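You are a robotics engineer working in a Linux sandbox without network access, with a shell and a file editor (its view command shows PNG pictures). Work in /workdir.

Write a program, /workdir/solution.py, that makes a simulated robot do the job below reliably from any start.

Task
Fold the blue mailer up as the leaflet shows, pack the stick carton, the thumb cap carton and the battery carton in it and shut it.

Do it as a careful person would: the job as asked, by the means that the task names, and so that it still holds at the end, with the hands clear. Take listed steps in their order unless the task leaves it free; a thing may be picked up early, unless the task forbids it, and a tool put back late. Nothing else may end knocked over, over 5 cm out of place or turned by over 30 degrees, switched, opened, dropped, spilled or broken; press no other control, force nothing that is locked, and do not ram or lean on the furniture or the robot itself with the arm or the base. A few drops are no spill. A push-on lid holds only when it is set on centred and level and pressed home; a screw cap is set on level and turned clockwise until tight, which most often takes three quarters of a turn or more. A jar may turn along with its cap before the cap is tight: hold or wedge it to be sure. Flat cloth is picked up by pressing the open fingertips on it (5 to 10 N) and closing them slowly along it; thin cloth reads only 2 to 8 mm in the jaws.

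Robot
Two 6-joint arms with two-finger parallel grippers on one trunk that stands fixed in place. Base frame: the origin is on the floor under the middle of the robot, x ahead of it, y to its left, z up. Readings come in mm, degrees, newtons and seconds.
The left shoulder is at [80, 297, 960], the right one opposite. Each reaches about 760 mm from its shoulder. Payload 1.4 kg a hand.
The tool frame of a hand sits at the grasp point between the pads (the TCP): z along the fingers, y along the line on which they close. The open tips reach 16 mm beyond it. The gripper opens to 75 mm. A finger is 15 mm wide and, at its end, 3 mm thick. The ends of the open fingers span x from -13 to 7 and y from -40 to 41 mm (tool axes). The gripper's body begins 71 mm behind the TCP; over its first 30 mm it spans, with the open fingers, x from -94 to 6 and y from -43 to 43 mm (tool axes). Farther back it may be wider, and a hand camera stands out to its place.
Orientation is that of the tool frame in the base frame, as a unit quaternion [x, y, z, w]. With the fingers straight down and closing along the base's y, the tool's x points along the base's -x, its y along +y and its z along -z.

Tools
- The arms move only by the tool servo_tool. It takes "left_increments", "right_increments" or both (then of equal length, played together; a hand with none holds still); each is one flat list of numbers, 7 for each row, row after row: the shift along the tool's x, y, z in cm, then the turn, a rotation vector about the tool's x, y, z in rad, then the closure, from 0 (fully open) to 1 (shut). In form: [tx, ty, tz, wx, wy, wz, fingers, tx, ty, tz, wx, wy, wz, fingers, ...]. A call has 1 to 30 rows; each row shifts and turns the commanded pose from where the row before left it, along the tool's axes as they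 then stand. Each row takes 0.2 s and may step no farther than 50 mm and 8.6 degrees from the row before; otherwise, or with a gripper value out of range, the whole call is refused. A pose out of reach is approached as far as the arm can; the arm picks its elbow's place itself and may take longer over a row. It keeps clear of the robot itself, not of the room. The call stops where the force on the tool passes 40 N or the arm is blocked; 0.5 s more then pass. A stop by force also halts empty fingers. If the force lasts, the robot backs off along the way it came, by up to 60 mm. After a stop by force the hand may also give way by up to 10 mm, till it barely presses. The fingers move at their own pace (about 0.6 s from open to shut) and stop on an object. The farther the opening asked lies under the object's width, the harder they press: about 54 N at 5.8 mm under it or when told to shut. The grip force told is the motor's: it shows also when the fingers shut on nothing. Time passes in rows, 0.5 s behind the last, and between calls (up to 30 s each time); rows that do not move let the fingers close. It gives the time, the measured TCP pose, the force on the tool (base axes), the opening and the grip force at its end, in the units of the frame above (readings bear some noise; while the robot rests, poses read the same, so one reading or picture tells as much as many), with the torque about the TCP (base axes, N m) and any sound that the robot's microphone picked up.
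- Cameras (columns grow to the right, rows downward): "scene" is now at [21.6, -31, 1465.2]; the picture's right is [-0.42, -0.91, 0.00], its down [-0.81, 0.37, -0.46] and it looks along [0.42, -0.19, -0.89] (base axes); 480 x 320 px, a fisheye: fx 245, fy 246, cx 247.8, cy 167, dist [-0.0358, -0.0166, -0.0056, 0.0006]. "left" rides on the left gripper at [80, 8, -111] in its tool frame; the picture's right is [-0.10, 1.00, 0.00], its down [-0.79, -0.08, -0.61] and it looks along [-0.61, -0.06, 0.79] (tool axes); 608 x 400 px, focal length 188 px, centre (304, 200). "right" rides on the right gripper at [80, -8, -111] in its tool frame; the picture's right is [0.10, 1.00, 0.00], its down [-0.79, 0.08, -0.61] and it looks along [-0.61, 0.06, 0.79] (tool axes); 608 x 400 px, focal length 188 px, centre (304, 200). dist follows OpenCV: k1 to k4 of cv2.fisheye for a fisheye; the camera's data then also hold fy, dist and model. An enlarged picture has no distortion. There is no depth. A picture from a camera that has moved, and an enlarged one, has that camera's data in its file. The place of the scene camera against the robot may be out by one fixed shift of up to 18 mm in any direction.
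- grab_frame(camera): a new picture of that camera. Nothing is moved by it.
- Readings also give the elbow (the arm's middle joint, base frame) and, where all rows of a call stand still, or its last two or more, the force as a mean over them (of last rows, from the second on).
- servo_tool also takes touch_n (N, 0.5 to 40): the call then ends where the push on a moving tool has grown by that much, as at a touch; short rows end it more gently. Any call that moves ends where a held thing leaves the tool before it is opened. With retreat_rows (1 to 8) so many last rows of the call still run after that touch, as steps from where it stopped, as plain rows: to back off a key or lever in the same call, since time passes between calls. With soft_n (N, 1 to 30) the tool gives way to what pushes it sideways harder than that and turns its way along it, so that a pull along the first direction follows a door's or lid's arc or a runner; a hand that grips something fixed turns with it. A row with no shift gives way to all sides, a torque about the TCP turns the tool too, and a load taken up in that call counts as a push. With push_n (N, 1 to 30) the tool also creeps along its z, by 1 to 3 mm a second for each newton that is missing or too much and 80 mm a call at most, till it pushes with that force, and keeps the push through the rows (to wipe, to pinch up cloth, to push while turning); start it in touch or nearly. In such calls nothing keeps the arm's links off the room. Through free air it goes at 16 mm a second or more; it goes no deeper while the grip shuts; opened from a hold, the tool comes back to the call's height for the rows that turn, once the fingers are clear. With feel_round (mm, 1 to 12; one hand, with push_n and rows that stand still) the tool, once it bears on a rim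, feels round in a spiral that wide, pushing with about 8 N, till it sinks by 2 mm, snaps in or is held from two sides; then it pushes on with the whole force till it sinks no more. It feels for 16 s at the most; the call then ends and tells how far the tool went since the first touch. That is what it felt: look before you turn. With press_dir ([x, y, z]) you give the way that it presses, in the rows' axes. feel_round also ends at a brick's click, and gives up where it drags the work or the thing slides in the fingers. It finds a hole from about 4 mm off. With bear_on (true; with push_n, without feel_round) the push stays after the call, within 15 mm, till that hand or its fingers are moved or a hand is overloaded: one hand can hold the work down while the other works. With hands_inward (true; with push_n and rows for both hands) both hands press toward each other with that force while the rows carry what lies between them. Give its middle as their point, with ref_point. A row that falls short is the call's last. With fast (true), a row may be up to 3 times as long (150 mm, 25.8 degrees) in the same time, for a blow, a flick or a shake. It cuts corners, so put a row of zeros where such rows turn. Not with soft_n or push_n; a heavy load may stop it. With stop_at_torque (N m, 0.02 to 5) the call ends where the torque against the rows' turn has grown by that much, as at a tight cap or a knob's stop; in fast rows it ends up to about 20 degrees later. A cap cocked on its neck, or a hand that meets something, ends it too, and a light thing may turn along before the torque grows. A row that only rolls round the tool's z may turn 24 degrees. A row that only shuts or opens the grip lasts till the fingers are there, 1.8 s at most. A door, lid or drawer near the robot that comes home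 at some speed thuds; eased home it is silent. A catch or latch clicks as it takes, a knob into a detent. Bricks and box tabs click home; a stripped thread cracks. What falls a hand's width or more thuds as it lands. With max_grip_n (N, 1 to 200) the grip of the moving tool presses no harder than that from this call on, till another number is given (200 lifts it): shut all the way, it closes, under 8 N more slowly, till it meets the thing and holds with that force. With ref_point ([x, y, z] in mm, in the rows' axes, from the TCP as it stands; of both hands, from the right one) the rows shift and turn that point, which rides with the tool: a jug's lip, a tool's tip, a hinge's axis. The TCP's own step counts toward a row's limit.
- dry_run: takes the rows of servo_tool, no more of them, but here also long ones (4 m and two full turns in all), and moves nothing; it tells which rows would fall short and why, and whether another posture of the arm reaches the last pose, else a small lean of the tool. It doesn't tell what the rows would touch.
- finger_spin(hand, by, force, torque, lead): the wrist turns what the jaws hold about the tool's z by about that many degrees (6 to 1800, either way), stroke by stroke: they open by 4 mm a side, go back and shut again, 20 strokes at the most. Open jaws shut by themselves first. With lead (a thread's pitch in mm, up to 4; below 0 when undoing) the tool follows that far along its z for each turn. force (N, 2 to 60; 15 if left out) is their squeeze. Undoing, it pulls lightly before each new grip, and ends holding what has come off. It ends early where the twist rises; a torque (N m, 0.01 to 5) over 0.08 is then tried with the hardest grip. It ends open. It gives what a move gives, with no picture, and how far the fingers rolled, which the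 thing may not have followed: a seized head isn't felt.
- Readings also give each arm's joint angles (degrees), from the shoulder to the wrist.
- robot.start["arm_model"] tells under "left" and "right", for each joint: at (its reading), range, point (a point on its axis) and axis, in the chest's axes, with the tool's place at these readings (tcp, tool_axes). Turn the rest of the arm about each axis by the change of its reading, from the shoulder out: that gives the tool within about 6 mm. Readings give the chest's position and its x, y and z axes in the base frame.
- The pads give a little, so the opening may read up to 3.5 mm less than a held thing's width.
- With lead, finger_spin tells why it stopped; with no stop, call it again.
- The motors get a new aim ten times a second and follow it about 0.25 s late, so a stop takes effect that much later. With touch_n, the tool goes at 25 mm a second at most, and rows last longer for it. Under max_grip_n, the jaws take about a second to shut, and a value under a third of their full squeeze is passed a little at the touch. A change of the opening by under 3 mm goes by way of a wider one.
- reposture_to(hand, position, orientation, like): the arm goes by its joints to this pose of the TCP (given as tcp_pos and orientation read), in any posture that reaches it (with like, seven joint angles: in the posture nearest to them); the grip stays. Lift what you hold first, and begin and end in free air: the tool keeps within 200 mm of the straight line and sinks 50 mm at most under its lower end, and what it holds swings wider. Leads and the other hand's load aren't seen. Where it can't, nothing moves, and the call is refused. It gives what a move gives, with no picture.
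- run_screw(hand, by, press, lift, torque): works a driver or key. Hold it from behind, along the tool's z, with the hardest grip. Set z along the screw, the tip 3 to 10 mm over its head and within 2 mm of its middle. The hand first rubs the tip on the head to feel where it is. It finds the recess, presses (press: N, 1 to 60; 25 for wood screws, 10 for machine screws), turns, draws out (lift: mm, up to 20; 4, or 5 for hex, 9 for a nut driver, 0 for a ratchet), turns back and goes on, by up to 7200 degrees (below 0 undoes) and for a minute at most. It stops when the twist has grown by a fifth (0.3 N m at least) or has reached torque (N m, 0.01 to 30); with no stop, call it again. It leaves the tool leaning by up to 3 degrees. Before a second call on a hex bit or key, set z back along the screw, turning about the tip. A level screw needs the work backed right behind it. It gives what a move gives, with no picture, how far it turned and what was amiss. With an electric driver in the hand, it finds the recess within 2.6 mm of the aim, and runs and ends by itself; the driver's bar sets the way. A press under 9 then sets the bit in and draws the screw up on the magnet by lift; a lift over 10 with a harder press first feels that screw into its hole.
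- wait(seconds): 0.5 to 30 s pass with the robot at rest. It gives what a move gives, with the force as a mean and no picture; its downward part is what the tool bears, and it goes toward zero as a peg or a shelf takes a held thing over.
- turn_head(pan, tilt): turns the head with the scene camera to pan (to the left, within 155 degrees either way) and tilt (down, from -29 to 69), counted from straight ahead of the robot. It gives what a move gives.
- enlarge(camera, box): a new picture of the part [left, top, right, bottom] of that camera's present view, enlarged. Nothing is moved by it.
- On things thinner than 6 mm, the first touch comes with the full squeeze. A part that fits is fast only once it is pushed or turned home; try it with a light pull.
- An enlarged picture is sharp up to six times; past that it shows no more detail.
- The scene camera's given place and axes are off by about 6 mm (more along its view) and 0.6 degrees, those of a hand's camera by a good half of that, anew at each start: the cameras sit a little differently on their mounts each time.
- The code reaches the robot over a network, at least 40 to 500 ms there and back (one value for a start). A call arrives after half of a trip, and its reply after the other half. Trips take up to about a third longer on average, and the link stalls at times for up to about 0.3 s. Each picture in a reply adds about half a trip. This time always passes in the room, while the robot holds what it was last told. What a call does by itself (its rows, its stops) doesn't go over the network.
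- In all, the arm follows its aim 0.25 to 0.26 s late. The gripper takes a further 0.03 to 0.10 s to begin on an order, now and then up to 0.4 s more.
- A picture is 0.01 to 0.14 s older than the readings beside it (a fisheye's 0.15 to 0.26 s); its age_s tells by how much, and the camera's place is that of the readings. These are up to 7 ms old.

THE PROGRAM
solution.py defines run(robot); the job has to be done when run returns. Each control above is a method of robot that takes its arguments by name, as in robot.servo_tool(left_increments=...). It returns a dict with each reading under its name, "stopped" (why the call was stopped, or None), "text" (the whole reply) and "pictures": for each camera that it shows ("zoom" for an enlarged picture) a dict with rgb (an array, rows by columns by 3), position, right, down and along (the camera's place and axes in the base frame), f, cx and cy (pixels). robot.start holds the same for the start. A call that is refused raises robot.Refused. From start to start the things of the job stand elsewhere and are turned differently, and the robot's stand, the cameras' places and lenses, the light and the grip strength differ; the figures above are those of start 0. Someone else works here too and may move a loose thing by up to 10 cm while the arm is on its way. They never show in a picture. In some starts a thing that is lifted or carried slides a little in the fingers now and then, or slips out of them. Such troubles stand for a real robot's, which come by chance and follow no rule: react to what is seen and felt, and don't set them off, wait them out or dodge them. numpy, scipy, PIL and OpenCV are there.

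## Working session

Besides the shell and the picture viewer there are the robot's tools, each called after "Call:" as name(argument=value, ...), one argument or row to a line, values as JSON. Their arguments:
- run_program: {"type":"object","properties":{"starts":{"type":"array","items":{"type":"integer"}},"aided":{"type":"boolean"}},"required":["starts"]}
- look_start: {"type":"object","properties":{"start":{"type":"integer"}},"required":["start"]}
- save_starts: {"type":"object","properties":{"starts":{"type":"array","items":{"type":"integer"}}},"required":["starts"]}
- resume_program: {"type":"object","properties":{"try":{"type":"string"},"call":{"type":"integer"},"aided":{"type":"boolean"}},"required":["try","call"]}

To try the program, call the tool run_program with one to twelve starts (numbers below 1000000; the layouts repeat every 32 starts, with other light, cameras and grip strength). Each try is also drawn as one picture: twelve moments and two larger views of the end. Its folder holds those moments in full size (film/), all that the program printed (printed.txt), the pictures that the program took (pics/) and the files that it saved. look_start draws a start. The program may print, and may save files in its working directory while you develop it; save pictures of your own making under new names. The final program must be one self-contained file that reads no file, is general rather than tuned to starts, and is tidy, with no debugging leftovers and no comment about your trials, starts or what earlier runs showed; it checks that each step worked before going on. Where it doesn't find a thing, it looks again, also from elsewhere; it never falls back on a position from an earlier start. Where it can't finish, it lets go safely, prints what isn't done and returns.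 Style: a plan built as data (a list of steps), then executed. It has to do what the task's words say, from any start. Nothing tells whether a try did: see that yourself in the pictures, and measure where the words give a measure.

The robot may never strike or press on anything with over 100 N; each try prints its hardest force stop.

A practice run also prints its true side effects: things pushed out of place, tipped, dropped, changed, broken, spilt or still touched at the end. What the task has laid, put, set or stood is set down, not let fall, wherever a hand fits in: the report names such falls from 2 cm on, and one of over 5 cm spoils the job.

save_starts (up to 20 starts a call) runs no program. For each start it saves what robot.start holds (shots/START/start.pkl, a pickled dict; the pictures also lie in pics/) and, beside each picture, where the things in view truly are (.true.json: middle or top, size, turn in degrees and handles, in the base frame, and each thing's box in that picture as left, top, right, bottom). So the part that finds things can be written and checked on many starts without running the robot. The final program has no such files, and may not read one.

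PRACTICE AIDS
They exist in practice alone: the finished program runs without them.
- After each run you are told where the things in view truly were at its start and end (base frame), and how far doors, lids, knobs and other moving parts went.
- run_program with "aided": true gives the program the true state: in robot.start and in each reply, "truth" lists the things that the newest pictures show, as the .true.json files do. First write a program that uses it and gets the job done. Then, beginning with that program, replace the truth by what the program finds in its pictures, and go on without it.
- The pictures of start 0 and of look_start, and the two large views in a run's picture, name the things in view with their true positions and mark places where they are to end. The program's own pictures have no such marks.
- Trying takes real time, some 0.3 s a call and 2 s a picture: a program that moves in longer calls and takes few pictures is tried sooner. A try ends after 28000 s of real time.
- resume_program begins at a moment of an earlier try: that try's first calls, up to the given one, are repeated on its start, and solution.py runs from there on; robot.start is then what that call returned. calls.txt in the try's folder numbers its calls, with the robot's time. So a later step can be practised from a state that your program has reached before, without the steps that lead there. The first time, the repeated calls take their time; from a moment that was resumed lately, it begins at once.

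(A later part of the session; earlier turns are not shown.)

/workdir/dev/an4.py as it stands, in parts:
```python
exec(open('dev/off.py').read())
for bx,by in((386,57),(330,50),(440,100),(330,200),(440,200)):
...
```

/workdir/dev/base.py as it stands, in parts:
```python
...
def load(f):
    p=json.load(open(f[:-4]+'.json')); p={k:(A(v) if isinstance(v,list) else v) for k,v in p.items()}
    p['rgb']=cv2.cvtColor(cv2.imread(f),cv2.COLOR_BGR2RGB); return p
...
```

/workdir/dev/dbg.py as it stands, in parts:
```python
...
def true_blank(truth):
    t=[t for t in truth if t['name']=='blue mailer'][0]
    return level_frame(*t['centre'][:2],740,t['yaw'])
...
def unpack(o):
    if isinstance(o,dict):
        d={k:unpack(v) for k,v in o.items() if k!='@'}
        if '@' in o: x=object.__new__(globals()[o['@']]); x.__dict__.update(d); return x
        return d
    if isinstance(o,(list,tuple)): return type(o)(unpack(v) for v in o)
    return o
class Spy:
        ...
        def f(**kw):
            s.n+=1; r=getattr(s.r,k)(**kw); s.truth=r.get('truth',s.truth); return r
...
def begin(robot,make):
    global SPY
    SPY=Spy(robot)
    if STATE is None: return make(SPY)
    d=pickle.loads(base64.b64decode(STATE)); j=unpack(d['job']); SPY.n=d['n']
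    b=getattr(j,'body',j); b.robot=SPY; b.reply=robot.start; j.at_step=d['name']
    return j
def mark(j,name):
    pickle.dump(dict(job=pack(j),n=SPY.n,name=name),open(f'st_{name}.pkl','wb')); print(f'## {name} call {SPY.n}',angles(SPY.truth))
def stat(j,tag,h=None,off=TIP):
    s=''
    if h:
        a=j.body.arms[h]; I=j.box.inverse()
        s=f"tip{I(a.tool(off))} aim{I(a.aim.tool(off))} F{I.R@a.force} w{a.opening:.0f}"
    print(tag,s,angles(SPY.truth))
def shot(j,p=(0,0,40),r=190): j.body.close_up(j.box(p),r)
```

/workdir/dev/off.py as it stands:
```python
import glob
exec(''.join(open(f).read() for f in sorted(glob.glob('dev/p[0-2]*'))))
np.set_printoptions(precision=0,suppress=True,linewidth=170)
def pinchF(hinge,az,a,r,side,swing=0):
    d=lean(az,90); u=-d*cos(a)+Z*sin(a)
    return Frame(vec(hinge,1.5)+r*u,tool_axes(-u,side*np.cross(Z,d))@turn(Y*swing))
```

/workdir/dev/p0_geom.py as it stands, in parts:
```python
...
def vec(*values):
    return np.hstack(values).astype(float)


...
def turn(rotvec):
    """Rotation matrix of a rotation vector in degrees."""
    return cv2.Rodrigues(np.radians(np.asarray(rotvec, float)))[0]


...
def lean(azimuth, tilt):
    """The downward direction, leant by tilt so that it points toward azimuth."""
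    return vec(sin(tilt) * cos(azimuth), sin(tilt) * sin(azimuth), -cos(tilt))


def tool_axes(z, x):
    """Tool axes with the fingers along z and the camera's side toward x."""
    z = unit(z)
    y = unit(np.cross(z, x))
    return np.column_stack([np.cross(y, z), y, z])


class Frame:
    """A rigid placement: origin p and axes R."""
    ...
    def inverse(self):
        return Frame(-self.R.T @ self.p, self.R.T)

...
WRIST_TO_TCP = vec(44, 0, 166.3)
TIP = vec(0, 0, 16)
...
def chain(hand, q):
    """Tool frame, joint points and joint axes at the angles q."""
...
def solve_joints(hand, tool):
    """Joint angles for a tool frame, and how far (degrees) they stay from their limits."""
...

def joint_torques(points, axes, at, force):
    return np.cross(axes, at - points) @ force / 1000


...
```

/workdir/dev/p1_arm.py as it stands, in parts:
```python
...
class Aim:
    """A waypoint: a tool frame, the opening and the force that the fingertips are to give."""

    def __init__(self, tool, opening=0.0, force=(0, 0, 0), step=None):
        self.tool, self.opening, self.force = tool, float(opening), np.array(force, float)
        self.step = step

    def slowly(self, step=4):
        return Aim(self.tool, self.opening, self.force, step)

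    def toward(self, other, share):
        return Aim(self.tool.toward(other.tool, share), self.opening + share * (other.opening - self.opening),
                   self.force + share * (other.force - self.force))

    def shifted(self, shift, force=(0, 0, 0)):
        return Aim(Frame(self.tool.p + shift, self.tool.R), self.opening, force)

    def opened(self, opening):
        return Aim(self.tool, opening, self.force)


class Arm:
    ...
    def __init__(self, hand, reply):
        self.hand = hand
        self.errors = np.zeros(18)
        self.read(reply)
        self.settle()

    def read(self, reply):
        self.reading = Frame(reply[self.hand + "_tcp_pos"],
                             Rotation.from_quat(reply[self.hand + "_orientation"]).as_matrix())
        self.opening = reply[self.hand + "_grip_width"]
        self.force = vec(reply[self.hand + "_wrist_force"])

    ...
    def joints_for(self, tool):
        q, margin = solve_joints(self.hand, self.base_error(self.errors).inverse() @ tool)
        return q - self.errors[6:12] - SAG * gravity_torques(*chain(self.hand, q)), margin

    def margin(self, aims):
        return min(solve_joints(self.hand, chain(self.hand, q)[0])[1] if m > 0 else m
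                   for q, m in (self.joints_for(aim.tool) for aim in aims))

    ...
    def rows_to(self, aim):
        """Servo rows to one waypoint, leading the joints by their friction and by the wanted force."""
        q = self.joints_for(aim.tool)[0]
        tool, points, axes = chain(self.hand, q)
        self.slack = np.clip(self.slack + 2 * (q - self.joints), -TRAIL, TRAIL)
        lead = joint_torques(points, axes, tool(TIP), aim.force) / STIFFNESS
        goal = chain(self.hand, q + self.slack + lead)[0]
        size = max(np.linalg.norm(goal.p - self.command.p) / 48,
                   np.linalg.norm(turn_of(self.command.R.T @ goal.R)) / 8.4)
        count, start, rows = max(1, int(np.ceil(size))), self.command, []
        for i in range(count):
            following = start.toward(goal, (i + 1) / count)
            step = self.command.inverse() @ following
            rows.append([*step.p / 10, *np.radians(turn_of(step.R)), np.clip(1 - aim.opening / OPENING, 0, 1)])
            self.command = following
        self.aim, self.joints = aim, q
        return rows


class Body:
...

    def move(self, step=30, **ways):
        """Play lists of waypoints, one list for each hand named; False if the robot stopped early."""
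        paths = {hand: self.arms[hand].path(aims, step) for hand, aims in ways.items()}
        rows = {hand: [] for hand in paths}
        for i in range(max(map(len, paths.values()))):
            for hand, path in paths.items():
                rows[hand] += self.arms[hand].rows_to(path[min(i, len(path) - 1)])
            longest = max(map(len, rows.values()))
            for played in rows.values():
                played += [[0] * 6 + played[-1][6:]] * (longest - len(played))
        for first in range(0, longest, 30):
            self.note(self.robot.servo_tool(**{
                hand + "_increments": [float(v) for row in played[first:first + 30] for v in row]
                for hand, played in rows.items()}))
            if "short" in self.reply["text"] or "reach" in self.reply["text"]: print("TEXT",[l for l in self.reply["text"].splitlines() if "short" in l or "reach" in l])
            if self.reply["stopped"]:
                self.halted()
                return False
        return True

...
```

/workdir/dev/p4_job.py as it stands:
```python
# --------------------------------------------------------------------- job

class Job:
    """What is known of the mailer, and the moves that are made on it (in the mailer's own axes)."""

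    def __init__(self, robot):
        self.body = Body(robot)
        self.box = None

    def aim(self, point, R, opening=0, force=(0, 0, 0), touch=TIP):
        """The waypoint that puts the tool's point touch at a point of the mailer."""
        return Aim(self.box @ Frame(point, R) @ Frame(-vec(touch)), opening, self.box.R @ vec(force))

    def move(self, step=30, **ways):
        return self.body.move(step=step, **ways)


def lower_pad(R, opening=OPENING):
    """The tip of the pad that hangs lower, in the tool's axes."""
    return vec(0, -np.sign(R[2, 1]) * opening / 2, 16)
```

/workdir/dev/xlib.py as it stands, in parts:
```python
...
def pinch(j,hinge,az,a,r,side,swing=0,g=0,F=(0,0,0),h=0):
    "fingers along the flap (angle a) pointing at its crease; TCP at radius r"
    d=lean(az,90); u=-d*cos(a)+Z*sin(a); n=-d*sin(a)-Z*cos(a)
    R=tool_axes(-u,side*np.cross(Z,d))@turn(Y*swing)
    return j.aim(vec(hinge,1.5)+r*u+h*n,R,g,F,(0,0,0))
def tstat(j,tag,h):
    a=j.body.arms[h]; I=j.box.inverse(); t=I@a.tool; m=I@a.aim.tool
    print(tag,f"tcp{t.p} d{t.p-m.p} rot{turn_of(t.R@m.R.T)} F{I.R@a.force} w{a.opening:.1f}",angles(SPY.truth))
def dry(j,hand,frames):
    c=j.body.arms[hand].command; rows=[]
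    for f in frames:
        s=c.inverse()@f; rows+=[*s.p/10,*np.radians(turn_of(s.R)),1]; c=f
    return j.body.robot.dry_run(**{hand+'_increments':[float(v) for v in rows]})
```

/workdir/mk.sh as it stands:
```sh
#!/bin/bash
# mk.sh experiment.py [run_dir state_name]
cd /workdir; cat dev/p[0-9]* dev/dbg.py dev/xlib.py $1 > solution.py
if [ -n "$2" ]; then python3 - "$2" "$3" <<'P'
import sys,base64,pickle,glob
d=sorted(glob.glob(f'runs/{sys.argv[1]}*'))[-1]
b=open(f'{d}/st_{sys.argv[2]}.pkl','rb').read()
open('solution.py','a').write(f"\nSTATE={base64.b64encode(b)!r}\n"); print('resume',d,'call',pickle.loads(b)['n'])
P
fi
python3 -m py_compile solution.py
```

Call:
resume_program(
  try="runs/020_start11",
  call=37,
  aided=false,
)

```text
start 11: the program ran to its end; ended at 89 s after 18 calls; force stops 0; side effects: none; picture: runs/022_start11/film.png
truly, at the start (base frame, mm): blue mailer middle [407.0, 59.0, 741.0], turned -83.0 degrees; stick carton middle [381.0, -243.0, 748.0], turned 163.0 degrees; blue mailer inside top [411.0, 59.0, 743.0], turned -83.0 degrees; thumb cap carton middle [583.0, -174.0, 748.0], turned 2.0 degrees; battery carton middle [354.0, -139.0, 748.0], turned -106.0 degrees; blue mailer front wall middle [321.0, 48.0, 741.0], turned to 0.0 degrees (shut 90.0, open 0.0); blue mailer right front ear middle [336.0, -59.0, 741.0], turned to -0.0 degrees (shut 90.0, open 0.0); blue mailer left front ear middle [308.0, 155.0, 741.0], turned to -0.0 degrees (shut 90.0, open 0.0); blue mailer right inner wall middle [432.0, -140.0, 741.0], turned to -0.0 degrees (shut 90.0, open 0.0); blue mailer right wall top middle [428.0, -103.0, 741.0], turned to -0.0 degrees (shut 90.0, open 0.0); blue mailer right outer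 wall middle [423.0, -64.0, 741.0], turned to -0.0 degrees (shut 90.0, open 0.0); blue mailer left outer wall middle [391.0, 182.0, 741.0], turned to -0.0 degrees (shut 90.0, open 0.0); blue mailer left wall top middle [386.0, 220.0, 741.0], turned to -0.0 degrees (shut 90.0, open 0.0); blue mailer back wall middle [493.0, 70.0, 741.0], turned to -0.0 degrees (shut 90.0, open 0.0); blue mailer right back ear middle [505.0, -37.0, 741.0], turned to 0.0 degrees (shut 90.0, open 0.0); blue mailer left inner wall middle [381.0, 258.0, 741.0], turned to -0.0 degrees (shut 90.0, open 0.0)
truly, at the end (base frame, mm): blue mailer middle [386.0, 57.0, 741.0], turned -80.0 degrees; stick carton middle [381.0, -243.0, 748.0], turned 163.0 degrees; blue mailer inside top [390.0, 57.0, 743.0], turned -80.0 degrees; thumb cap carton middle [583.0, -174.0, 748.0], turned 2.0 degrees; battery carton middle [346.0, -143.0, 748.0], turned -98.0 degrees; yellow lead middle [401.0, 374.0, 743.0]; black lead middle [401.0, 468.0, 743.0]; blue mailer left inner wall middle [351.0, 254.0, 742.0], turned to 0.0 degrees (shut 90.0, open 0.0); yellow plug middle [473.0, 397.0, 746.0], turned -90.0 degrees; black plug middle [470.0, 445.0, 746.0], turned -90.0 degrees; yellow plug middle [473.0, 351.0, 746.0], turned -90.0 degrees; blue mailer left wall top middle [358.0, 217.0, 742.0], turned to 0.0 degrees (shut 90.0, open 0.0); black plug middle [470.0, 491.0, 746.0], turned -90.0 degrees; red plug middle [473.0, 539.0, 746.0], turned -90.0 degrees; blue mailer left outer wall middle [364.0, 179.0, 742.0], turned to 0.0 degrees (shut 90.0, open 0.0); blue mailer left front ear middle [283.0, 148.0, 742.0], turned to 0.0 degrees (shut 90.0, open 0.0)
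truly, parts that move: blue mailer front wall turns from 90 (shut) to 0 (open) degrees: 0 at the start, 0 to 0.1 on the way, 0.1 at the end; blue mailer right front ear turns from 90 (shut) to 0 (open) degrees: -0 at the start, -0 to 0.1 on the way, 0.1 at the end; blue mailer left front ear turns from 90 (shut) to 0 (open) degrees: -0 at the start, -0 to -0 on the way, 0 at the end; blue mailer right inner wall turns from 90 (shut) to 0 (open) degrees: -0 at the start, -0 to -0 on the way, -0 at the end; blue mailer right wall top turns from 90 (shut) to 0 (open) degrees: -0 at the start, -0 to -0 on the way, -0 at the end; blue mailer right outer wall turns from 90 (shut) to 0 (open) degrees: -0 at the start, -0 to 0.1 on the way, 0.1 at the end; blue mailer left outer wall turns from 90 (shut) to 0 (open) degrees: -0 at the start, -0 to -0 on the way, 0 at the end; blue mailer left wall top turns from 90 (shut) to 0 (open) degrees: -0 at the start, -0 to -0 on the way, 0 at the end
hes the last pose from h
150 55 -40 left hand would fall short: row 2, 3, 4, 5, 6, 7, 8, 9, 10, 11, 12, 13, 14, 15, 16, 17, 18, 19, 20, 21, 22 (row 2: joint 4 at its end (1 is at the shoulder); short by 32.0 mm and 0.0 degrees; no clear posture reaches the last pose
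150 40 -20 left hand would fall short: row 9, 10, 11, 12, 13, 14, 15, 16, 17, 18, 19, 20, 21, 22 (row 9: the arm would meet the robot's body; short by 13.0 mm and 0.0 degrees; no clear posture reaches the last pose from here)
150 40 -40 left hand would fall short: row 7, 8, 9, 10, 11, 12, 13, 14, 15, 16, 17, 18, 19, 20, 21, 22 (row 7: the arm would meet the robot's body; short by 15.0 mm and 0.0 degrees; no clear posture reaches the last pose from here)
150 25 -30 left hand would fall short: row 12, 13, 14, 15, 16, 17, 18, 19, 20, 21, 22 (row 12: the arm would meet the robot's body; short by 4.0 mm and 0.0 degrees; no clear posture reaches the last pose from here)
150 0 0 left hand would fall short: row 16, 17, 18, 19, 20, 21, 22 (row 16: the arm would meet the robot's body; short by 17.0 mm and 0.0 degrees; no clear posture reaches the last pose from here)
250 55 -20 left hand would fall short: row 2, 3, 4, 5, 6, 7, 8, 9, 10, 11, 12, 13, 14, 15, 16, 17, 18, 19, 20, 21, 22 (row 2: joint 4 at its end (1 is at the shoulder); short by 23.0 mm and 0.0 degrees; no clear posture reaches the last pose
250 55 -40 left hand would fall short: row 3, 4, 5, 6, 7, 8, 9, 10, 11, 12, 13, 14, 15, 16, 17, 18, 19, 20, 21, 22 (row 3: the arm would meet the robot's body; short by 7.0 mm and 0.0 degrees; no clear posture reaches the last pose from here
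250 40 -20 left hand would fall short: row 9, 10, 11, 12, 13, 14, 15, 16, 17, 18, 19, 20, 21, 22 (row 9: joint 3, 4 at its end (1 is at the shoulder); short by 13.0 mm and 0.0 degrees; no clear posture reaches the last pose from here)
250 40 -40 left hand would fall short: row 9, 10, 11, 12, 13, 14, 15, 16, 17, 18, 19, 20, 21, 22 (row 9: the arm would meet the robot's body; short by 5.0 mm and 0.0 degrees; no clear posture reaches the last pose from here)
250 25 -30 left hand would fall short: row 12, 13, 14, 15, 16, 17, 18, 19, 20, 21, 22 (row 12: joint 3 at its end (1 is at the shoulder); short by 14.0 mm and 0.0 degrees; no clear posture reaches the last pose from here)
250 0 0 left hand would fall short: row 16, 17, 18, 19, 20, 21, 22 (row 16: the arm would meet the robot's body; short by 17.0 mm and 0.0 degrees; no clear posture reaches the last pose from here)
```

```bash
cd /workdir && cat > dev/x5.py <<'E'
import re
def run(robot):
    j=begin(robot,Job); b=j.body; hand='left'; rng=np.random.default_rng(0); out=[]
    while len(out)<260:
        R=tool_axes(lean(rng.uniform(-180,180),rng.uniform(0,85)),lean(rng.uniform(-180,180),90))
        p=vec(rng.uniform(330,480),rng.uniform(-120,380),rng.uniform(725,960))
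        fr=[Frame(p-X*15*i,R) for i in range(26)]
        m=np.array([solve_joints(hand,f)[1] for f in fr])
        if m[:6].min()<8: continue
        n=int(np.argmax(np.append(m,-1)<3)); fr=fr[:n]
        q0=solve_joints(hand,b.arms[hand].command)[0]; q1=solve_joints(hand,fr[0])[0]
        pre=[chain(hand,q0+(q1-q0)*s)[0] for s in (.25,.5,.75)]
        try: t=dry(j,hand,pre+fr)['text']
        except Exception as e: continue
        out.append(([(f.p,f.R) for f in fr],t))
    pickle.dump(out,open('dry.pkl','wb'))
E
./mk.sh dev/x5.py 020 drag
```

```text
resume runs/020_start11 call 37
```

Call:
resume_program(
  try="runs/020_start11",
  call=37,
  aided=false,
)

```text
start 11: the program ran to its end; ended at 123 s after 260 calls; force stops 0; side effects: none; picture: runs/023_start11/film.png
truly, at the start (base frame, mm): blue mailer middle [407.0, 59.0, 741.0], turned -83.0 degrees; stick carton middle [381.0, -243.0, 748.0], turned 163.0 degrees; blue mailer inside top [411.0, 59.0, 743.0], turned -83.0 degrees; thumb cap carton middle [583.0, -174.0, 748.0], turned 2.0 degrees; battery carton middle [354.0, -139.0, 748.0], turned -106.0 degrees; blue mailer front wall middle [321.0, 48.0, 741.0], turned to 0.0 degrees (shut 90.0, open 0.0); blue mailer right front ear middle [336.0, -59.0, 741.0], turned to -0.0 degrees (shut 90.0, open 0.0); blue mailer left front ear middle [308.0, 155.0, 741.0], turned to -0.0 degrees (shut 90.0, open 0.0); blue mailer right inner wall middle [432.0, -140.0, 741.0], turned to -0.0 degrees (shut 90.0, open 0.0); blue mailer right wall top middle [428.0, -103.0, 741.0], turned to -0.0 degrees (shut 90.0, open 0.0); blue mailer right outer wall middle [423.0, -64.0, 741.0], turned to -0.0 degrees (shut 90.0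, open 0.0); blue mailer left outer wall middle [391.0, 182.0, 741.0], turned to -0.0 degrees (shut 90.0, open 0.0); blue mailer left wall top middle [386.0, 220.0, 741.0], turned to -0.0 degrees (shut 90.0, open 0.0); blue mailer back wall middle [493.0, 70.0, 741.0], turned to -0.0 degrees (shut 90.0, open 0.0); blue mailer right back ear middle [505.0, -37.0, 741.0], turned to 0.0 degrees (shut 90.0, open 0.0); blue mailer left inner wall middle [381.0, 258.0, 741.0], turned to -0.0 degrees (shut 90.0, open 0.0)
truly, at the end (base frame, mm): blue mailer middle [386.0, 57.0, 741.0], turned -80.0 degrees; stick carton middle [381.0, -243.0, 748.0], turned 163.0 degrees; blue mailer inside top [390.0, 57.0, 743.0], turned -80.0 degrees; thumb cap carton middle [583.0, -174.0, 748.0], turned 2.0 degrees; battery carton middle [346.0, -143.0, 748.0], turned -98.0 degrees; yellow lead middle [401.0, 374.0, 743.0]; black lead middle [401.0, 468.0, 743.0]; blue mailer left inner wall middle [351.0, 254.0, 742.0], turned to 0.0 degrees (shut 90.0, open 0.0); yellow plug middle [473.0, 397.0, 746.0], turned -90.0 degrees; black plug middle [470.0, 445.0, 746.0], turned -90.0 degrees; yellow plug middle [473.0, 351.0, 746.0], turned -90.0 degrees; blue mailer left wall top middle [358.0, 217.0, 742.0], turned to 0.0 degrees (shut 90.0, open 0.0); black plug middle [470.0, 491.0, 746.0], turned -90.0 degrees; red plug middle [473.0, 539.0, 746.0], turned -90.0 degrees; blue mailer left outer wall middle [364.0, 179.0, 742.0], turned to 0.0 degrees (shut 90.0, open 0.0); blue mailer left front ear middle [283.0, 148.0, 742.0], turned to 0.0 degrees (shut 90.0, open 0.0)
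truly, parts that move: blue mailer front wall turns from 90 (shut) to 0 (open) degrees: 0 at the start, 0 to 0.1 on the way, 0.1 at the end; blue mailer right front ear turns from 90 (shut) to 0 (open) degrees: -0 at the start, -0 to 0.1 on the way, 0.1 at the end; blue mailer left front ear turns from 90 (shut) to 0 (open) degrees: -0 at the start, -0 to -0 on the way, 0 at the end; blue mailer right inner wall turns from 90 (shut) to 0 (open) degrees: -0 at the start, -0 to -0 on the way, -0 at the end; blue mailer right wall top turns from 90 (shut) to 0 (open) degrees: -0 at the start, -0 to -0 on the way, -0 at the end; blue mailer right outer wall turns from 90 (shut) to 0 (open) degrees: -0 at the start, -0 to 0.1 on the way, 0.1 at the end; blue mailer left outer wall turns from 90 (shut) to 0 (open) degrees: -0 at the start, -0 to -0 on the way, 0 at the end; blue mailer left wall top turns from 90 (shut) to 0 (open) degrees: -0 at the start, -0 to -0 on the way, 0 at the end
```

```bash
cd /workdir && cat > dev/an5.py <<'E'
exec(open('dev/off.py').read())
import pickle,re,collections
D=pickle.load(open('runs/023_start11/dry.pkl','rb'))
B=[];OK=[];why=collections.Counter()
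for fr,t in D:
    fr=[Frame(*f) for f in fr]
    m=re.search(r'\(row (\d+): (.*?); short by ([\d.]+) mm and ([\d.]+)',t)
    if not m: OK+=fr[::2]+fr[-1:]; why['ok']+=1; continue
    k=int(m[1])-4; why[m[2][:40],k>0]+=1
    if k>0 and 'body' in m[2]:
        B.append(Frame(fr[k].p+X*min(15,float(m[3])),fr[k].R)); OK+=fr[:k:2]
print(why); pickle.dump(([(f.p,f.R) for f in B],[(f.p,f.R) for f in OK]),open('dryb.pkl','wb'))
def pts(f):
    q,_=solve_joints('left',f); t,P,A=chain('left',q)
    return np.array([P[2],P[3],P[4],f((0,0,16)),f((88,0,-124)),f((-94,0,-85))])
import PIL.Image,PIL.ImageDraw
im=np.full((700,1400,3),255,np.uint8)
for f in B:
    p=pts(f)[1:]; i=np.argmin(p[:,0]+np.array([-45,-45,0,-15,-20])); c=[(255,0,0),(0,160,0),(0,0,255),(0,0,0),(200,0,200)][i]
    cv2.circle(im,(int(500-p[i,1]),int(400-p[i,0])),3,c,-1); cv2.circle(im,(int(1250-p[i,1]),int(1250-p[i,2])),3,c,-1)
for x in range(-100,400,50): cv2.line(im,(0,400-x),(700,400-x),(220,220,220)); cv2.putText(im,str(x),(0,400-x),0,.4,(0,0,0))
for y in range(-200,501,100): cv2.line(im,(500-y,0),(500-y,500),(220,220,220)); cv2.putText(im,str(y),(500-y,510),0,.4,(0,0,0))
cv2.imwrite('m.png',im[:550,:,::-1])
E
python3 dev/an5.py
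```

```text
Counter({("the arm would meet the robot's body", True): 218, 'ok': 38, ("the arm would meet the robot's body", False): 3, ('the arm would meet the other arm', True): 1})
```

View /workdir/m.png

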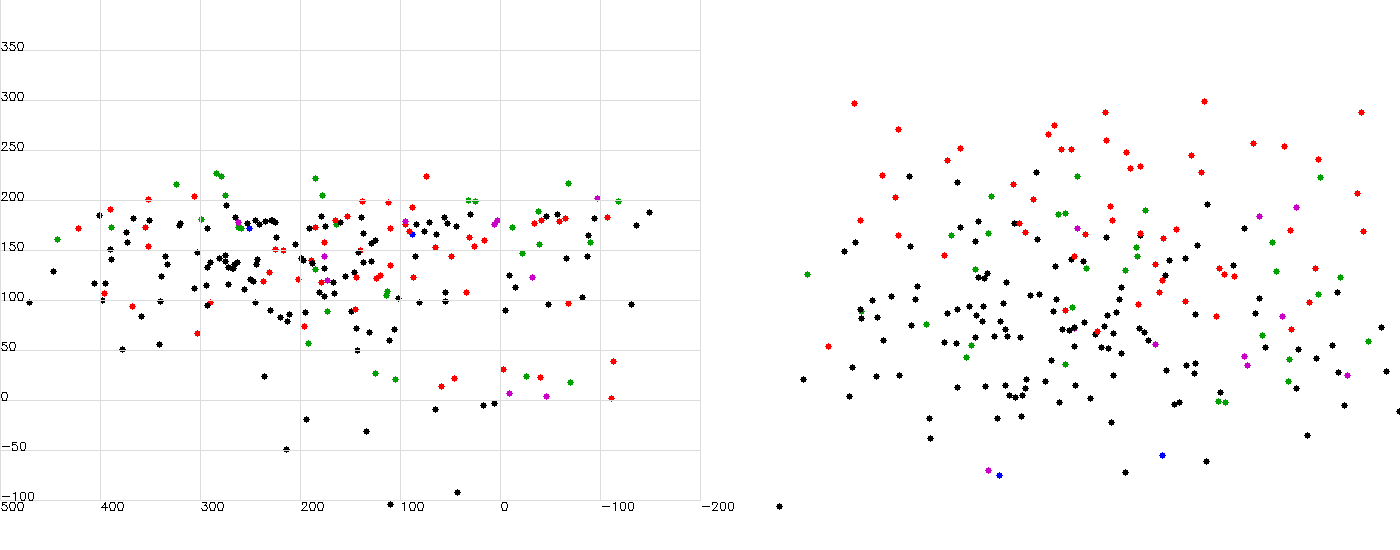

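```bash
cd /workdir && cat > dev/an6.py <<'E'
exec(open('dev/off.py').read())
import pickle
B,OK=pickle.load(open('dryb.pkl','rb')); B=[Frame(*f) for f in B]; OK=[Frame(*f) for f in OK]
def pts(f):
    q,_=solve_joints('left',f); t,P,A=chain('left',q)
    return np.array([P[3],P[4],f((0,0,10)),f((88,0,-124)),f((-70,0,-85)),f((-44,0,-130)),f((-20,45,-65)),f((-20,-45,-65)),P[4]+A[4]*-45*np.sign(A[4]@(P[4]-P[3]))*0+(P[3]-P[4])*.5])
PB=np.array([pts(f) for f in B]);PO=np.array([pts(f) for f in OK])
def dist(P,v):
    x0,z1,z0,y1=v[:4]; r=v[4:]
    d=np.stack([P[...,0]-x0,np.maximum(P[...,2]-z1,z0-P[...,2]),P[...,1]-y1],-1)
    return (np.linalg.norm(np.maximum(d,0),axis=-1)+np.minimum(d.max(-1),0)-r)
v0=np.array([150,920,700,450,45,45,15,25,35,45,25,25,40.])
f=lambda v:np.r_[dist(PB,v).min(1),np.minimum(dist(PO,v).min(1),0),(v-v0)*.02]
best=None
for z1 in(860,920,980):
  for z0 in (650,760,820):
    v0[1]=z1;v0[2]=z0
    r=least_squares(f,v0,loss='cauchy',f_scale=8); 
    if best is None or r.cost<best.cost: best=r
v=best.x; print(v); d=dist(PB,v).min(1); print(np.percentile(d,[1,5,25,50,75,90,95,99]),(dist(PO,v).min(1)<-10).mean())
print(np.bincount(dist(PB,v).argmin(1)))
for i in np.argsort(-d)[:25]: print(round(d[i]),B[i].p,PB[i,0],PB[i,3],solve_joints('left',B[i])[0])
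E
python3 dev/an6.py
```

```text
[217. 916. 712. 525. -27. -32. -44. -41. -20. -29. -47. -44. -21.]
[-13.  -8.  -2.   2.  12.  43.  59.  72.] 0.0015616866215512754
[ 0  2 88 46 18  5 22 32  5]
79 [256. 287. 884.] [ 245.  395. 1091.] [135. 332. 964.] [-27.  -6. 141.  44.  49. -13.]
75 [ 13. -19. 956.] [  25.   47. 1193.] [ -93.   42. 1046.] [ 98.  -3. 114.  51. 104.  79.]
72 [244. 215. 877.] [ 245.  317. 1088.] [136. 265. 972.] [ -5. -11. 146.  36.  55.   9.]
69 [137. 301. 951.] [ 174.  286. 1192.] [  56.  340. 1074.] [  7. -36. 136.  80.  89. -18.]
69 [247. 298. 835.] [ 249.  309. 1079.] [142. 281. 944.] [ -3.  -9. 146.  32.  89.  10.]
69 [-12. 140. 950.] [  22.  101. 1188.] [ -50.  214. 1078.] [101. -15. 125.  70.  86.  42.]
69 [ 138. -102.  955.] [  21.  -40. 1140.] [ 10. -21. 943.] [ 97.  18. 103.  35. 147.  43.]
68 [160. 163. 957.] [  14.   58. 1094.] [  95.  196. 1090.] [101.   2. 133.  76. 134. -15.]
66 [241. 211. 873.] [ 183.  253. 1106.] [132. 293. 941.] [ 21. -28. 152.  30.  81. -12.]
60 [ 60.  59. 942.] [  42.   37. 1185.] [ 121.  135. 1059.] [ 94.  -1. 114.  64.  87. -34.]
59 [156. 255. 939.] [  91.  161. 1147.] [  88.  311. 1063.] [ 78. -28. 143.  75. 119.  -4.]
59 [ 70. -13. 940.] [  42.   37. 1177.] [ 134.   86. 1036.] [ 94.  -1. 115.  46.  91. -42.]
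59 [137. 287. 939.] [ 134.  246. 1180.] [  24.  235. 1026.] [ 36. -43. 140.  80. 113.  48.]
59 [255. 227. 893.] [ 219.  370. 1052.] [133. 271. 973.] [-24.  -7. 153.  28.  33.  16.]
56 [236. 208. 945.] [ 109.   94. 1074.] [ 110.  251. 1018.] [ 77.  -2. 143.  55. 155.   1.]
56 [ 85. 146. 936.] [  22.   45. 1148.] [ 131.  158. 1081.] [ 99.  -1. 122.  78.  96. -41.]
55 [133. -26. 937.] [  73.  189. 1040.] [ -5.  17. 984.] [ 83. -22. 167. -28. 116. 100.]
54 [252. 197. 953.] [ 109.  109. 1068.] [112. 250. 978.] [ 76.  -5. 146.  41. 166.   6.]
54 [253. 310. 848.] [ 225.  261. 1082.] [131. 267. 928.] [ 13. -14. 150.  30. 113.  15.]
50 [237. 210. 940.] [ 266.  388. 1050.] [ 138.  290. 1023.] [-23.   4. 143.  57.  24.   1.]
49 [151. 265. 930.] [ 178.  162. 1147.] [  94.  292. 1068.] [ 49. -18. 136.  75. 105.  -4.]
45 [217. 252. 916.] [ 233.  301. 1153.] [ 116.  271. 1028.] [ -0. -21. 137.  57.  75.   8.]
42 [216. 184. 847.] [ 202.  190. 1091.] [119. 246. 946.] [ 38. -13. 147.  32.  92.   3.]
41 [200. 222. 919.] [  67.  302. 1089.] [ 66. 195. 984.] [-17. -76. 165.  51.  58.  46.]
40 [193. 174. 917.] [  98.  289. 1102.] [118. 306. 916.] [ 16. -62. 162.  36.  53. -27.]
```

```bash
cd /workdir
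python3 - <<'P'
s=open('dev/p0_geom.py').read()
s=s.replace('''def joint_torques(''','''HAND_POINTS = np.array([(0, 0, 10), (88, 0, -124), (-70, 0, -85), (-44, 0, -130), (-20, 45, -65), (-20, -45, -65),
                        -WRIST_TO_TCP])
HAND_RADII = vec(0, 3, 24, 15, 0, 0, 15)


def chest_clearance(tool):
    """How far (mm) the hand stays from the robot's chest."""
    points = tool(HAND_POINTS)
    return (np.hypot(np.maximum(points[:, 0] - 135, 0), np.maximum(points[:, 2] - 875, 0)) - 42 - HAND_RADII).min()


def joint_torques(''')
open('dev/p0_geom.py','w').write(s)
s=open('dev/p1_arm.py').read()
s=s.replace('''    def __init__(self, tool, opening=0.0, force=(0, 0, 0), step=None):
        self.tool, self.opening, self.force = tool, float(opening), np.array(force, float)
        self.step = step

    def slowly(self, step=4):
        return Aim(self.tool, self.opening, self.force, step)
''','''    def __init__(self, tool, opening=0.0, force=(0, 0, 0), touch=TIP, step=None):
        self.tool, self.opening, self.force = tool, float(opening), np.array(force, float)
        self.touch, self.step = np.array(touch, float), step

    def slowly(self, step=4):
        return Aim(self.tool, self.opening, self.force, self.touch, step)
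''')
s=s.replace("self.force + share * (other.force - self.force))","self.force + share * (other.force - self.force), self.touch + share * (other.touch - self.touch))")
s=s.replace("Aim(Frame(self.tool.p + shift, self.tool.R), self.opening, force)","Aim(Frame(self.tool.p + shift, self.tool.R), self.opening, force, self.touch)")
s=s.replace("Aim(self.tool, opening, self.force)","Aim(self.tool, opening, self.force, self.touch)")
s=s.replace("tool(TIP), aim.force)","tool(aim.touch), aim.force)")
s=s.replace('''        return min(solve_joints(self.hand, chain(self.hand, q)[0])[1] if m > 0 else m
                   for q, m in (self.joints_for(aim.tool) for aim in aims))''','''        room = []
        for aim in aims:
            q, margin = self.joints_for(aim.tool)
            tool = chain(self.hand, q)[0]
            room.append(min(solve_joints(self.hand, tool)[1], chest_clearance(tool)) if margin > 0 else margin)
        return min(room)''')
s=s.replace("def move(self, step=30, **ways):","def move(self, step=30, grip=None, **ways):")
s=s.replace("self.robot.servo_tool(**{","self.robot.servo_tool(**({'max_grip_n': grip} if grip else {}), **{")
open('dev/p1_arm.py','w').write(s)
s=open('dev/p4_job.py').read()
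s=s.replace("opening, self.box.R @ vec(force))","opening, self.box.R @ vec(force), touch)")
open('dev/p4_job.py','w').write(s)
s=open('dev/dbg.py').read()
s=s.replace("x.__dict__.update(d); return x","x.__dict__.update({'touch':TIP,'step':None} if o['@']=='Aim' else {}); x.__dict__.update(d); return x")
open('dev/dbg.py','w').write(s)
P
cat > dev/x6.py <<'E'
def span(j,hand,hinge,az,L,tops,N=15,P=10,gap=4):
    b=j.body; mv=lambda w,**k:j.move(**{hand:w},**k); d=lean(az,90); ax=np.cross(Z,d)
    def A(a,side,swing,g=75,N=0,dz=0,w=75):
        R=tool_axes(-Z,side*ax)@turn(Y*swing); R=turn(ax*(a-2.3))@R
        inner=vec(0,np.sign(R[:,1]@(turn(ax*a)@d))*w/2,16)
        return j.aim(vec(hinge,3+dz)+d*(w-L-(gap if w==75 else 0)),R,g,(0,0,-N),inner)
    side,swing=best(j,hand,lambda s,w:[A(a,s,w) for a in (0,tops[-1])],[(abs(s)*.5,sd,s) for sd in (1,-1) for s in range(-30,31,10)])
    S=lambda a,*r,**k:A(a,side,swing,*r,**k)
    mv(b.swing(hand,S(0,dz=70))+[S(0,dz=12),S(0,N=2).slowly(),S(-1,N=N),S(-1,N=N)]); tstat(j,'down',hand)
    w=L-1
    mv([S(-1,0,N,w=w)]*6,grip=P); tstat(j,'shut',hand)
    last=0
    for top in tops:
        mv([S(a,0,N,w=w) for a in range(last+5,top+1,5)]); tstat(j,f'to {top}',hand); last=top
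    shot(j,vec(hinge,30),110)
    mv([S(top-8,0,N,w=w),S(top-15,0,N/2,w=w),S(top-15,75,0,w=w),S(top-15,75,0,w=w),S(0,dz=70),S(0,dz=100)],grip=200); shot(j); tstat(j,'away',hand)
def run(robot):
    j=begin(robot,Job); b=j.body
    span(j,'left',(30,-51.5),90,70.7,(10,25,40,55))
    b.robot.wait(seconds=25); shot(j); stat(j,'   wait')
E
./mk.sh dev/x6.py 014 cal
```

```text
resume runs/014_start11 call 34
```

Call:
resume_program(
  try="runs/014_start11",
  call=34,
  aided=true,
)

```text
start 11: the program ran to its end; ended at 118 s after 12 calls; force stops 0; side effects: spares box front is still touched; picture: runs/024_start11/film.png
truly, at the start (base frame, mm): blue mailer middle [407.0, 59.0, 741.0], turned -83.0 degrees; stick carton middle [381.0, -243.0, 748.0], turned 163.0 degrees; blue mailer inside top [411.0, 59.0, 743.0], turned -83.0 degrees; thumb cap carton middle [583.0, -174.0, 748.0], turned 2.0 degrees; battery carton middle [354.0, -139.0, 748.0], turned -106.0 degrees; blue mailer front wall middle [321.0, 48.0, 741.0], turned to 0.0 degrees (shut 90.0, open 0.0); blue mailer right front ear middle [336.0, -59.0, 741.0], turned to -0.0 degrees (shut 90.0, open 0.0); blue mailer left front ear middle [308.0, 155.0, 741.0], turned to -0.0 degrees (shut 90.0, open 0.0); blue mailer right inner wall middle [432.0, -140.0, 741.0], turned to -0.0 degrees (shut 90.0, open 0.0); blue mailer right wall top middle [428.0, -103.0, 741.0], turned to -0.0 degrees (shut 90.0, open 0.0); blue mailer right outer wall middle [423.0, -64.0, 741.0], turned to -0.0 degrees (shut 90.0, open 0.0); blue mailer left outer wall middle [391.0, 182.0, 741.0], turned to -0.0 degrees (shut 90.0, open 0.0); blue mailer left wall top middle [386.0,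 220.0, 741.0], turned to -0.0 degrees (shut 90.0, open 0.0); blue mailer back wall middle [493.0, 70.0, 741.0], turned to -0.0 degrees (shut 90.0, open 0.0); blue mailer right back ear middle [505.0, -37.0, 741.0], turned to 0.0 degrees (shut 90.0, open 0.0); blue mailer left inner wall middle [381.0, 258.0, 741.0], turned to -0.0 degrees (shut 90.0, open 0.0)
truly, at the end (base frame, mm): blue mailer middle [420.0, 68.0, 744.0], turned -81.0 degrees; stick carton middle [381.0, -243.0, 748.0], turned 163.0 degrees; blue mailer inside top [424.0, 68.0, 746.0], turned -81.0 degrees; thumb cap carton middle [583.0, -174.0, 748.0], turned 2.0 degrees; battery carton middle [354.0, -139.0, 748.0], turned -106.0 degrees; blue mailer front wall middle [335.0, 54.0, 746.0], turned to 10.5 degrees (shut 90.0, open 0.0); blue mailer right front ear middle [353.0, -52.0, 746.0], turned to 0.0 degrees (shut 90.0, open 0.0); blue mailer left front ear middle [320.0, 161.0, 746.0], turned to 0.0 degrees (shut 90.0, open 0.0); blue mailer right outer wall middle [440.0, -55.0, 744.0], turned to 0.7 degrees (shut 90.0, open 0.0); blue mailer left outer wall middle [401.0, 190.0, 744.0], turned to 0.6 degrees (shut 90.0, open 0.0); blue mailer right wall top middle [446.0, -93.0, 745.0], turned to -0.1 degrees (shut 90.0, open 0.0); blue mailer back wall middle [506.0, 81.0, 748.0], turned to -1.1 degrees (shut 90.0, open 0.0); blue mailer left wall top middle [395.0, 229.0, 745.0], turned to 0.0 degrees (shut 90.0, open 0.0); blue mailer right back ear middle [522.0, -25.0, 747.0], turned to -0.0 degrees (shut 90.0, open 0.0); blue mailer right inner wall middle [452.0, -130.0, 745.0], turned to -0.1 degrees (shut 90.0, open 0.0); blue mailer left back ear middle [488.0, 188.0,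 748.0], turned to 0.2 degrees (shut 90.0, open 0.0)
truly, parts that move: blue mailer front wall turns from 90 (shut) to 0 (open) degrees: 0 at the start, 0 to 55.5 on the way, 10.5 at the end; blue mailer right front ear turns from 90 (shut) to 0 (open) degrees: -0 at the start, -0 to -0 on the way, 0 at the end; blue mailer left front ear turns from 90 (shut) to 0 (open) degrees: -0 at the start, -0 to -0 on the way, 0 at the end; blue mailer right inner wall turns from 90 (shut) to 0 (open) degrees: -0 at the start, -0.1 to -0 on the way, -0.1 at the end; blue mailer right wall top turns from 90 (shut) to 0 (open) degrees: -0 at the start, -0.1 to -0 on the way, -0.1 at the end; blue mailer right outer wall turns from 90 (shut) to 0 (open) degrees: -0 at the start, -0 to 0.7 on the way, 0.7 at the end; blue mailer left outer wall turns from 90 (shut) to 0 (open) degrees: -0 at the start, -0 to 0.7 on the way, 0.6 at the end; blue mailer left wall top turns from 90 (shut) to 0 (open) degrees: -0 at the start, -0 to -0 on the way, 0 at the end
   choose (15.0, 1, -30) 4.2
down tcp[ 19.4 -94.5  16.4] d[-2.6 -5.1  1.7] rot[-0.8  0.7  0.1] F[-3.5 -3.2 24.3] w74.5 M(407,59,741) -83 t0 
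shut tcp[ 18.4 -90.6  16.2] d[-3.6 -2.5  1.4] rot[-0.4  0.7  0.6] F[-4.5 -5.2 21.4] w68.0 M(407,59,742) -83 t0 
to 10 tcp[ 18.5 -86.6  23. ] d[-3.5 -1.4  1.6] rot[0.2 1.  0.4] F[-2.5 -3.7 19.3] w67.3 M(407,59,741) -83 t0 FW=11
to 25 tcp[ 18.5 -78.5  31.1] d[-3.5  0.8  1.9] rot[0.5 0.7 0.2] F[-2.5 -3.4 18.9] w67.3 M(407,59,741) -83 t0 FW=26
to 40 tcp[ 19.5 -69.1  36.7] d[-2.5  2.5  1.4] rot[ 0.9  1.  -0.2] F[-0.5 -2.3 16.9] w66.9 M(407,59,741) -83 t0 FW=40
to 55 tcp[ 21.1 -59.2  40. ] d[-0.9  3.4  0.8] rot[ 1.   0.4 -0.3] F[-0.7 -1.8 15.5] w66.9 M(407,59,741) -83 t0 FW=55
STOPPED stopped in row 4 (left hand): the held thing left the tool; the commanded pose is now the measured one
away tcp[  8.3 -76.1  25. ] d[0. 0. 0.] rot[0. 0. 0.] F[-0.8 -3.   1.4] w0.0 M(420,68,744) -81 t3 BW=-1 FW=10 LOW=1 ROW=1
   wait  M(420,68,744) -81 t3 BW=-1 FW=10 LOW=1 ROW=1
```

```bash
cd /workdir
python3 - <<'P'
s=open('dev/x6.py').read()
s=s.replace("mv([S(top-8,0,N,w=w),S(top-15,0,N/2,w=w),S(top-15,75,0,w=w),S(top-15,75,0,w=w),S(0,dz=70),S(0,dz=100)],grip=200)","mv([S(top,75,3,w=w),S(top,75,0,w=w),S(top,75,0,w=w),S(top,dz=50),S(20,dz=90)],grip=200)")
a=s.index("def run")
open('dev/xlib.py','a').write(s[:a])
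open('dev/x7.py','w').write('''def run(robot):
    j=begin(robot,Job); b=j.body
    span(j,'left',(30,-51.5),90,70.7,(55,)); mark(j,'span')
    b.robot.wait(seconds=25); shot(j); stat(j,'   wait')
    j.box=true_blank(SPY.truth)
    hand='left'; mv=lambda w,**k:j.move(**{hand:w},**k)
    P=lambda a,side,swing,r=45,**k: pinch(j,(0,-51.5),90,a,r,side,swing,**k)
    side,swing=best(j,hand,lambda s,w:[P(a,s,w) for a in (60,90,125)],[(abs(s)*.5,sd,s) for sd in (1,-1) for s in range(-30,31,10)])
    R=(j.box.inverse()@P(62,side,swing).tool).R
    c=vec(0,-51.5,1.5)+45*vec(0,-cos(40),sin(40))
    U=lambda p,g: j.aim(p,R,g,touch=(0,0,0))
    mv([U(c-R[:,2]*70,75),U(c,75).slowly(15)]); shot(j); tstat(j,'over',hand)
    mv([P(62,side,swing,g=30).slowly(4),P(62,side,swing,g=0).slowly(4)]+[P(62,side,swing,g=0)]*3); shot(j); tstat(j,'pinch',hand)
    D=(0,0,-7); last=62
    for top in (75,90,105,120):
        mv([P(last,side,swing,F=D)]*4+[P(a,side,swing,F=D) for a in range(last,top+1,5)]+[P(top,side,swing,F=D)]*2); shot(j); tstat(j,f'to {top}',hand)
        last=top-15
        mv([P(top-5,side,swing,F=D),P(top-10,side,swing,F=D),P(last,side,swing),P(last,side,swing,g=70),P(last,side,swing,g=70),P(last,side,swing,g=70)]); shot(j); tstat(j,'   free',hand)
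    j.body.robot.wait(seconds=25); shot(j); stat(j,'   wait')
''')
P
./mk.sh dev/x7.py 014 cal
```

```text
resume runs/014_start11 call 34
```

Call:
resume_program(
  try="runs/014_start11",
  call=34,
  aided=true,
)

```text
start 11: the program ran to its end; ended at 174 s after 31 calls; force stops 0; side effects: spares box is still touched; picture: runs/025_start11/film.png
truly, at the start (base frame, mm): blue mailer middle [407.0, 59.0, 741.0], turned -83.0 degrees; stick carton middle [381.0, -243.0, 748.0], turned 163.0 degrees; blue mailer inside top [411.0, 59.0, 743.0], turned -83.0 degrees; thumb cap carton middle [583.0, -174.0, 748.0], turned 2.0 degrees; battery carton middle [354.0, -139.0, 748.0], turned -106.0 degrees; blue mailer front wall middle [321.0, 48.0, 741.0], turned to 0.0 degrees (shut 90.0, open 0.0); blue mailer right front ear middle [336.0, -59.0, 741.0], turned to -0.0 degrees (shut 90.0, open 0.0); blue mailer left front ear middle [308.0, 155.0, 741.0], turned to -0.0 degrees (shut 90.0, open 0.0); blue mailer right inner wall middle [432.0, -140.0, 741.0], turned to -0.0 degrees (shut 90.0, open 0.0); blue mailer right wall top middle [428.0, -103.0, 741.0], turned to -0.0 degrees (shut 90.0, open 0.0); blue mailer right outer wall middle [423.0, -64.0, 741.0], turned to -0.0 degrees (shut 90.0, open 0.0); blue mailer left outer wall middle [391.0, 182.0, 741.0], turned to -0.0 degrees (shut 90.0, open 0.0); blue mailer left wall top middle [386.0, 220.0, 741.0], turned to -0.0 degrees (shut 90.0, open 0.0); blue mailer back wall middle [493.0, 70.0, 741.0], turned to -0.0 degrees (shut 90.0, open 0.0); blue mailer right back ear middle [505.0, -37.0, 741.0], turned to 0.0 degrees (shut 90.0, open 0.0); blue mailer left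 inner wall middle [381.0, 258.0, 741.0], turned to -0.0 degrees (shut 90.0, open 0.0)
truly, at the end (base frame, mm): blue mailer middle [367.0, 59.0, 742.0], turned -80.0 degrees; stick carton middle [381.0, -243.0, 748.0], turned 163.0 degrees; blue mailer inside top [371.0, 60.0, 743.0], turned -80.0 degrees; thumb cap carton middle [583.0, -174.0, 748.0], turned 2.0 degrees; battery carton middle [332.0, -142.0, 748.0], turned -79.0 degrees; blue mailer front wall middle [283.0, 45.0, 753.0], turned to 18.7 degrees (shut 90.0, open 0.0); blue mailer right front ear middle [302.0, -61.0, 752.0], turned to 0.0 degrees (shut 90.0, open 0.0); blue mailer left front ear middle [267.0, 151.0, 752.0], turned to 0.1 degrees (shut 90.0, open 0.0); blue mailer right outer wall middle [387.0, -63.0, 742.0], turned to 0.1 degrees (shut 90.0, open 0.0); blue mailer left outer wall middle [346.0, 181.0, 742.0], turned to 0.1 degrees (shut 90.0, open 0.0); blue mailer back wall middle [453.0, 73.0, 742.0], turned to -0.1 degrees (shut 90.0, open 0.0); blue mailer right wall top middle [394.0, -102.0, 742.0], turned to -0.1 degrees (shut 90.0, open 0.0); blue mailer right back ear middle [469.0, -33.0, 742.0], turned to 0.1 degrees (shut 90.0, open 0.0); blue mailer left wall top middle [340.0, 220.0, 742.0], turned to -0.0 degrees (shut 90.0, open 0.0); blue mailer left back ear middle [433.0, 179.0, 742.0], turned to 0.0 degrees (shut 90.0, open 0.0); blue mailer right inner wall middle [400.0, -139.0, 742.0], turned to -0.1 degrees (shut 90.0, open 0.0)
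truly, parts that move: blue mailer front wall turns from 90 (shut) to 0 (open) degrees: 0 at the start, 0 to 55.3 on the way, 18.7 at the end; blue mailer right front ear turns from 90 (shut) to 0 (open) degrees: -0 at the start, -0 to 0.1 on the way, 0 at the end; blue mailer left front ear turns from 90 (shut) to 0 (open) degrees: -0 at the start, -0 to 0.1 on the way, 0.1 at the end; blue mailer right inner wall turns from 90 (shut) to 0 (open) degrees: -0 at the start, -0.1 to -0 on the way, -0.1 at the end; blue mailer right wall top turns from 90 (shut) to 0 (open) degrees: -0 at the start, -0.1 to -0 on the way, -0.1 at the end; blue mailer right outer wall turns from 90 (shut) to 0 (open) degrees: -0 at the start, -0 to 1.8 on the way, 0.1 at the end; blue mailer left outer wall turns from 90 (shut) to 0 (open) degrees: -0 at the start, -0 to 2 on the way, 0.1 at the end; blue mailer left wall top turns from 90 (shut) to 0 (open) degrees: -0 at the start, -0.1 to -0 on the way, -0 at the end
   choose (15.0, 1, -30) 4.2
down tcp[ 20.  -93.7  16.4] d[-2.  -4.2  1.7] rot[-0.8  0.4  0.3] F[-3.4 -3.3 24. ] w74.5 M(407,59,741) -83 t0 
shut tcp[ 19.  -90.4  16.3] d[-3.  -2.4  1.5] rot[-0.4  0.5  0.6] F[-4.3 -5.3 21.5] w68.4 M(407,59,742) -83 t0 
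to 55 tcp[ 21.3 -59.   39.9] d[-0.7  3.6  0.8] rot[ 1.2  0.  -0.4] F[ 0.1 -1.8 15.7] w66.9 M(407,59,741) -83 t0 FW=55
TEXT ['left hand out of reach, approached as far as the arm can: row 7 (row 7: joint 4 at its end (1 is at the shoulder); short by 10.0 mm and 0.0 degrees)']
away tcp[ 22.9 -59.7  84.4] d[  0.9  23.  -33.2] rot[-34.   -1.3   0.1] F[ 2.7  5.9 -1.7] w74.5 M(407,59,742) -83 t0 FW=25
## span call 41 M(407,59,742) -83 t0 FW=25
   wait  M(407,59,742) -83 t0 FW=25
   choose (15.0, 1, -30) 18.0
over tcp[   4.1 -116.6   24.2] d[  4.1 -30.6  -6.2] rot[-34.2  -1.9  -0.7] F[-4.4 -2.6  8.4] w74.5 M(409,51,753) -81 t13 BW=-1 FW=13 LOW=2 ROW=2
pinch tcp[   9.1 -100.1   26.1] d[  9.1 -27.5 -15.1] rot[-34.6  -2.7  -0.8] F[-0.8 -2.   2.2] w0.0 M(404,49,745) -78 t4 BW=-2 FW=11 LOW=1 ROW=1
to 75 tcp[  -3.4 -110.6   19.6] d[ -3.4 -47.5 -25.4] rot[-37.8  -0.2  -1.8] F[-0.5 -2.1  5.9] w0.0 M(388,56,752) -80 t12 BW=-2 FW=11 LOW=1 ROW=1
   free tcp[   5.5 -111.6   24. ] d[  5.5 -37.6 -16.5] rot[-35.3  -1.8  -1.6] F[ 0.8 -1.4  3.2] w69.5 M(425,53,751) -79 t11 BW=-2 FW=11 LOW=1 ROW=1
to 90 tcp[  -6.  -106.2   17.4] d[ -6.  -54.7 -29.1] rot[-39.6   0.5  -0.6] F[-0.8 -2.3  5.5] w0.0 M(391,55,752) -80 t12 BW=-2 FW=12 LOW=1 ROW=1
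   free tcp[  -3.9 -125.2   35.5] d[ -3.9 -62.1  -9.5] rot[-44.4  -0.8   1.4] F[-2.5 -3.1  8.9] w68.8 M(403,52,751) -80 t10 BW=-2 FW=10 LOW=1
to 105 tcp[  -6.6 -100.7   13.7] d[ -6.6 -60.8 -31.3] rot[-41.3   2.3   0.9] F[-0.3 -4.9  6. ] w0.0 M(395,52,752) -81 t12 BW=-2 FW=11 LOW=1
   free tcp[ 13.6 -81.7  38.2] d[ 13.6 -30.2  -8.3] rot[-37.5  -5.1   0.6] F[-0.1  0.4  8.7] w69.5 M(396,52,741) -81 t0 FW=18
TEXT ['left hand out of reach, approached as far as the arm can: row 12 (row 12: joint 4 at its end (1 is at the shoulder); short by 6.0 mm and 5.0 degrees)']
to 120 tcp[ -0.3 -81.   13.5] d[ -0.3 -52.  -26.9] rot[-33.5   1.1   2. ] F[-1.7 -3.3  9.6] w0.0 M(366,59,741) -81 t0 FW=18
   free tcp[  2.1 -96.4  42. ] d[  2.1 -56.5  -2.9] rot[-38.5   0.    3.9] F[ 0.  -0.8  8.2] w68.8 M(366,59,742) -81 t0 FW=19
   wait  M(367,59,742) -80 t0 FW=19
```

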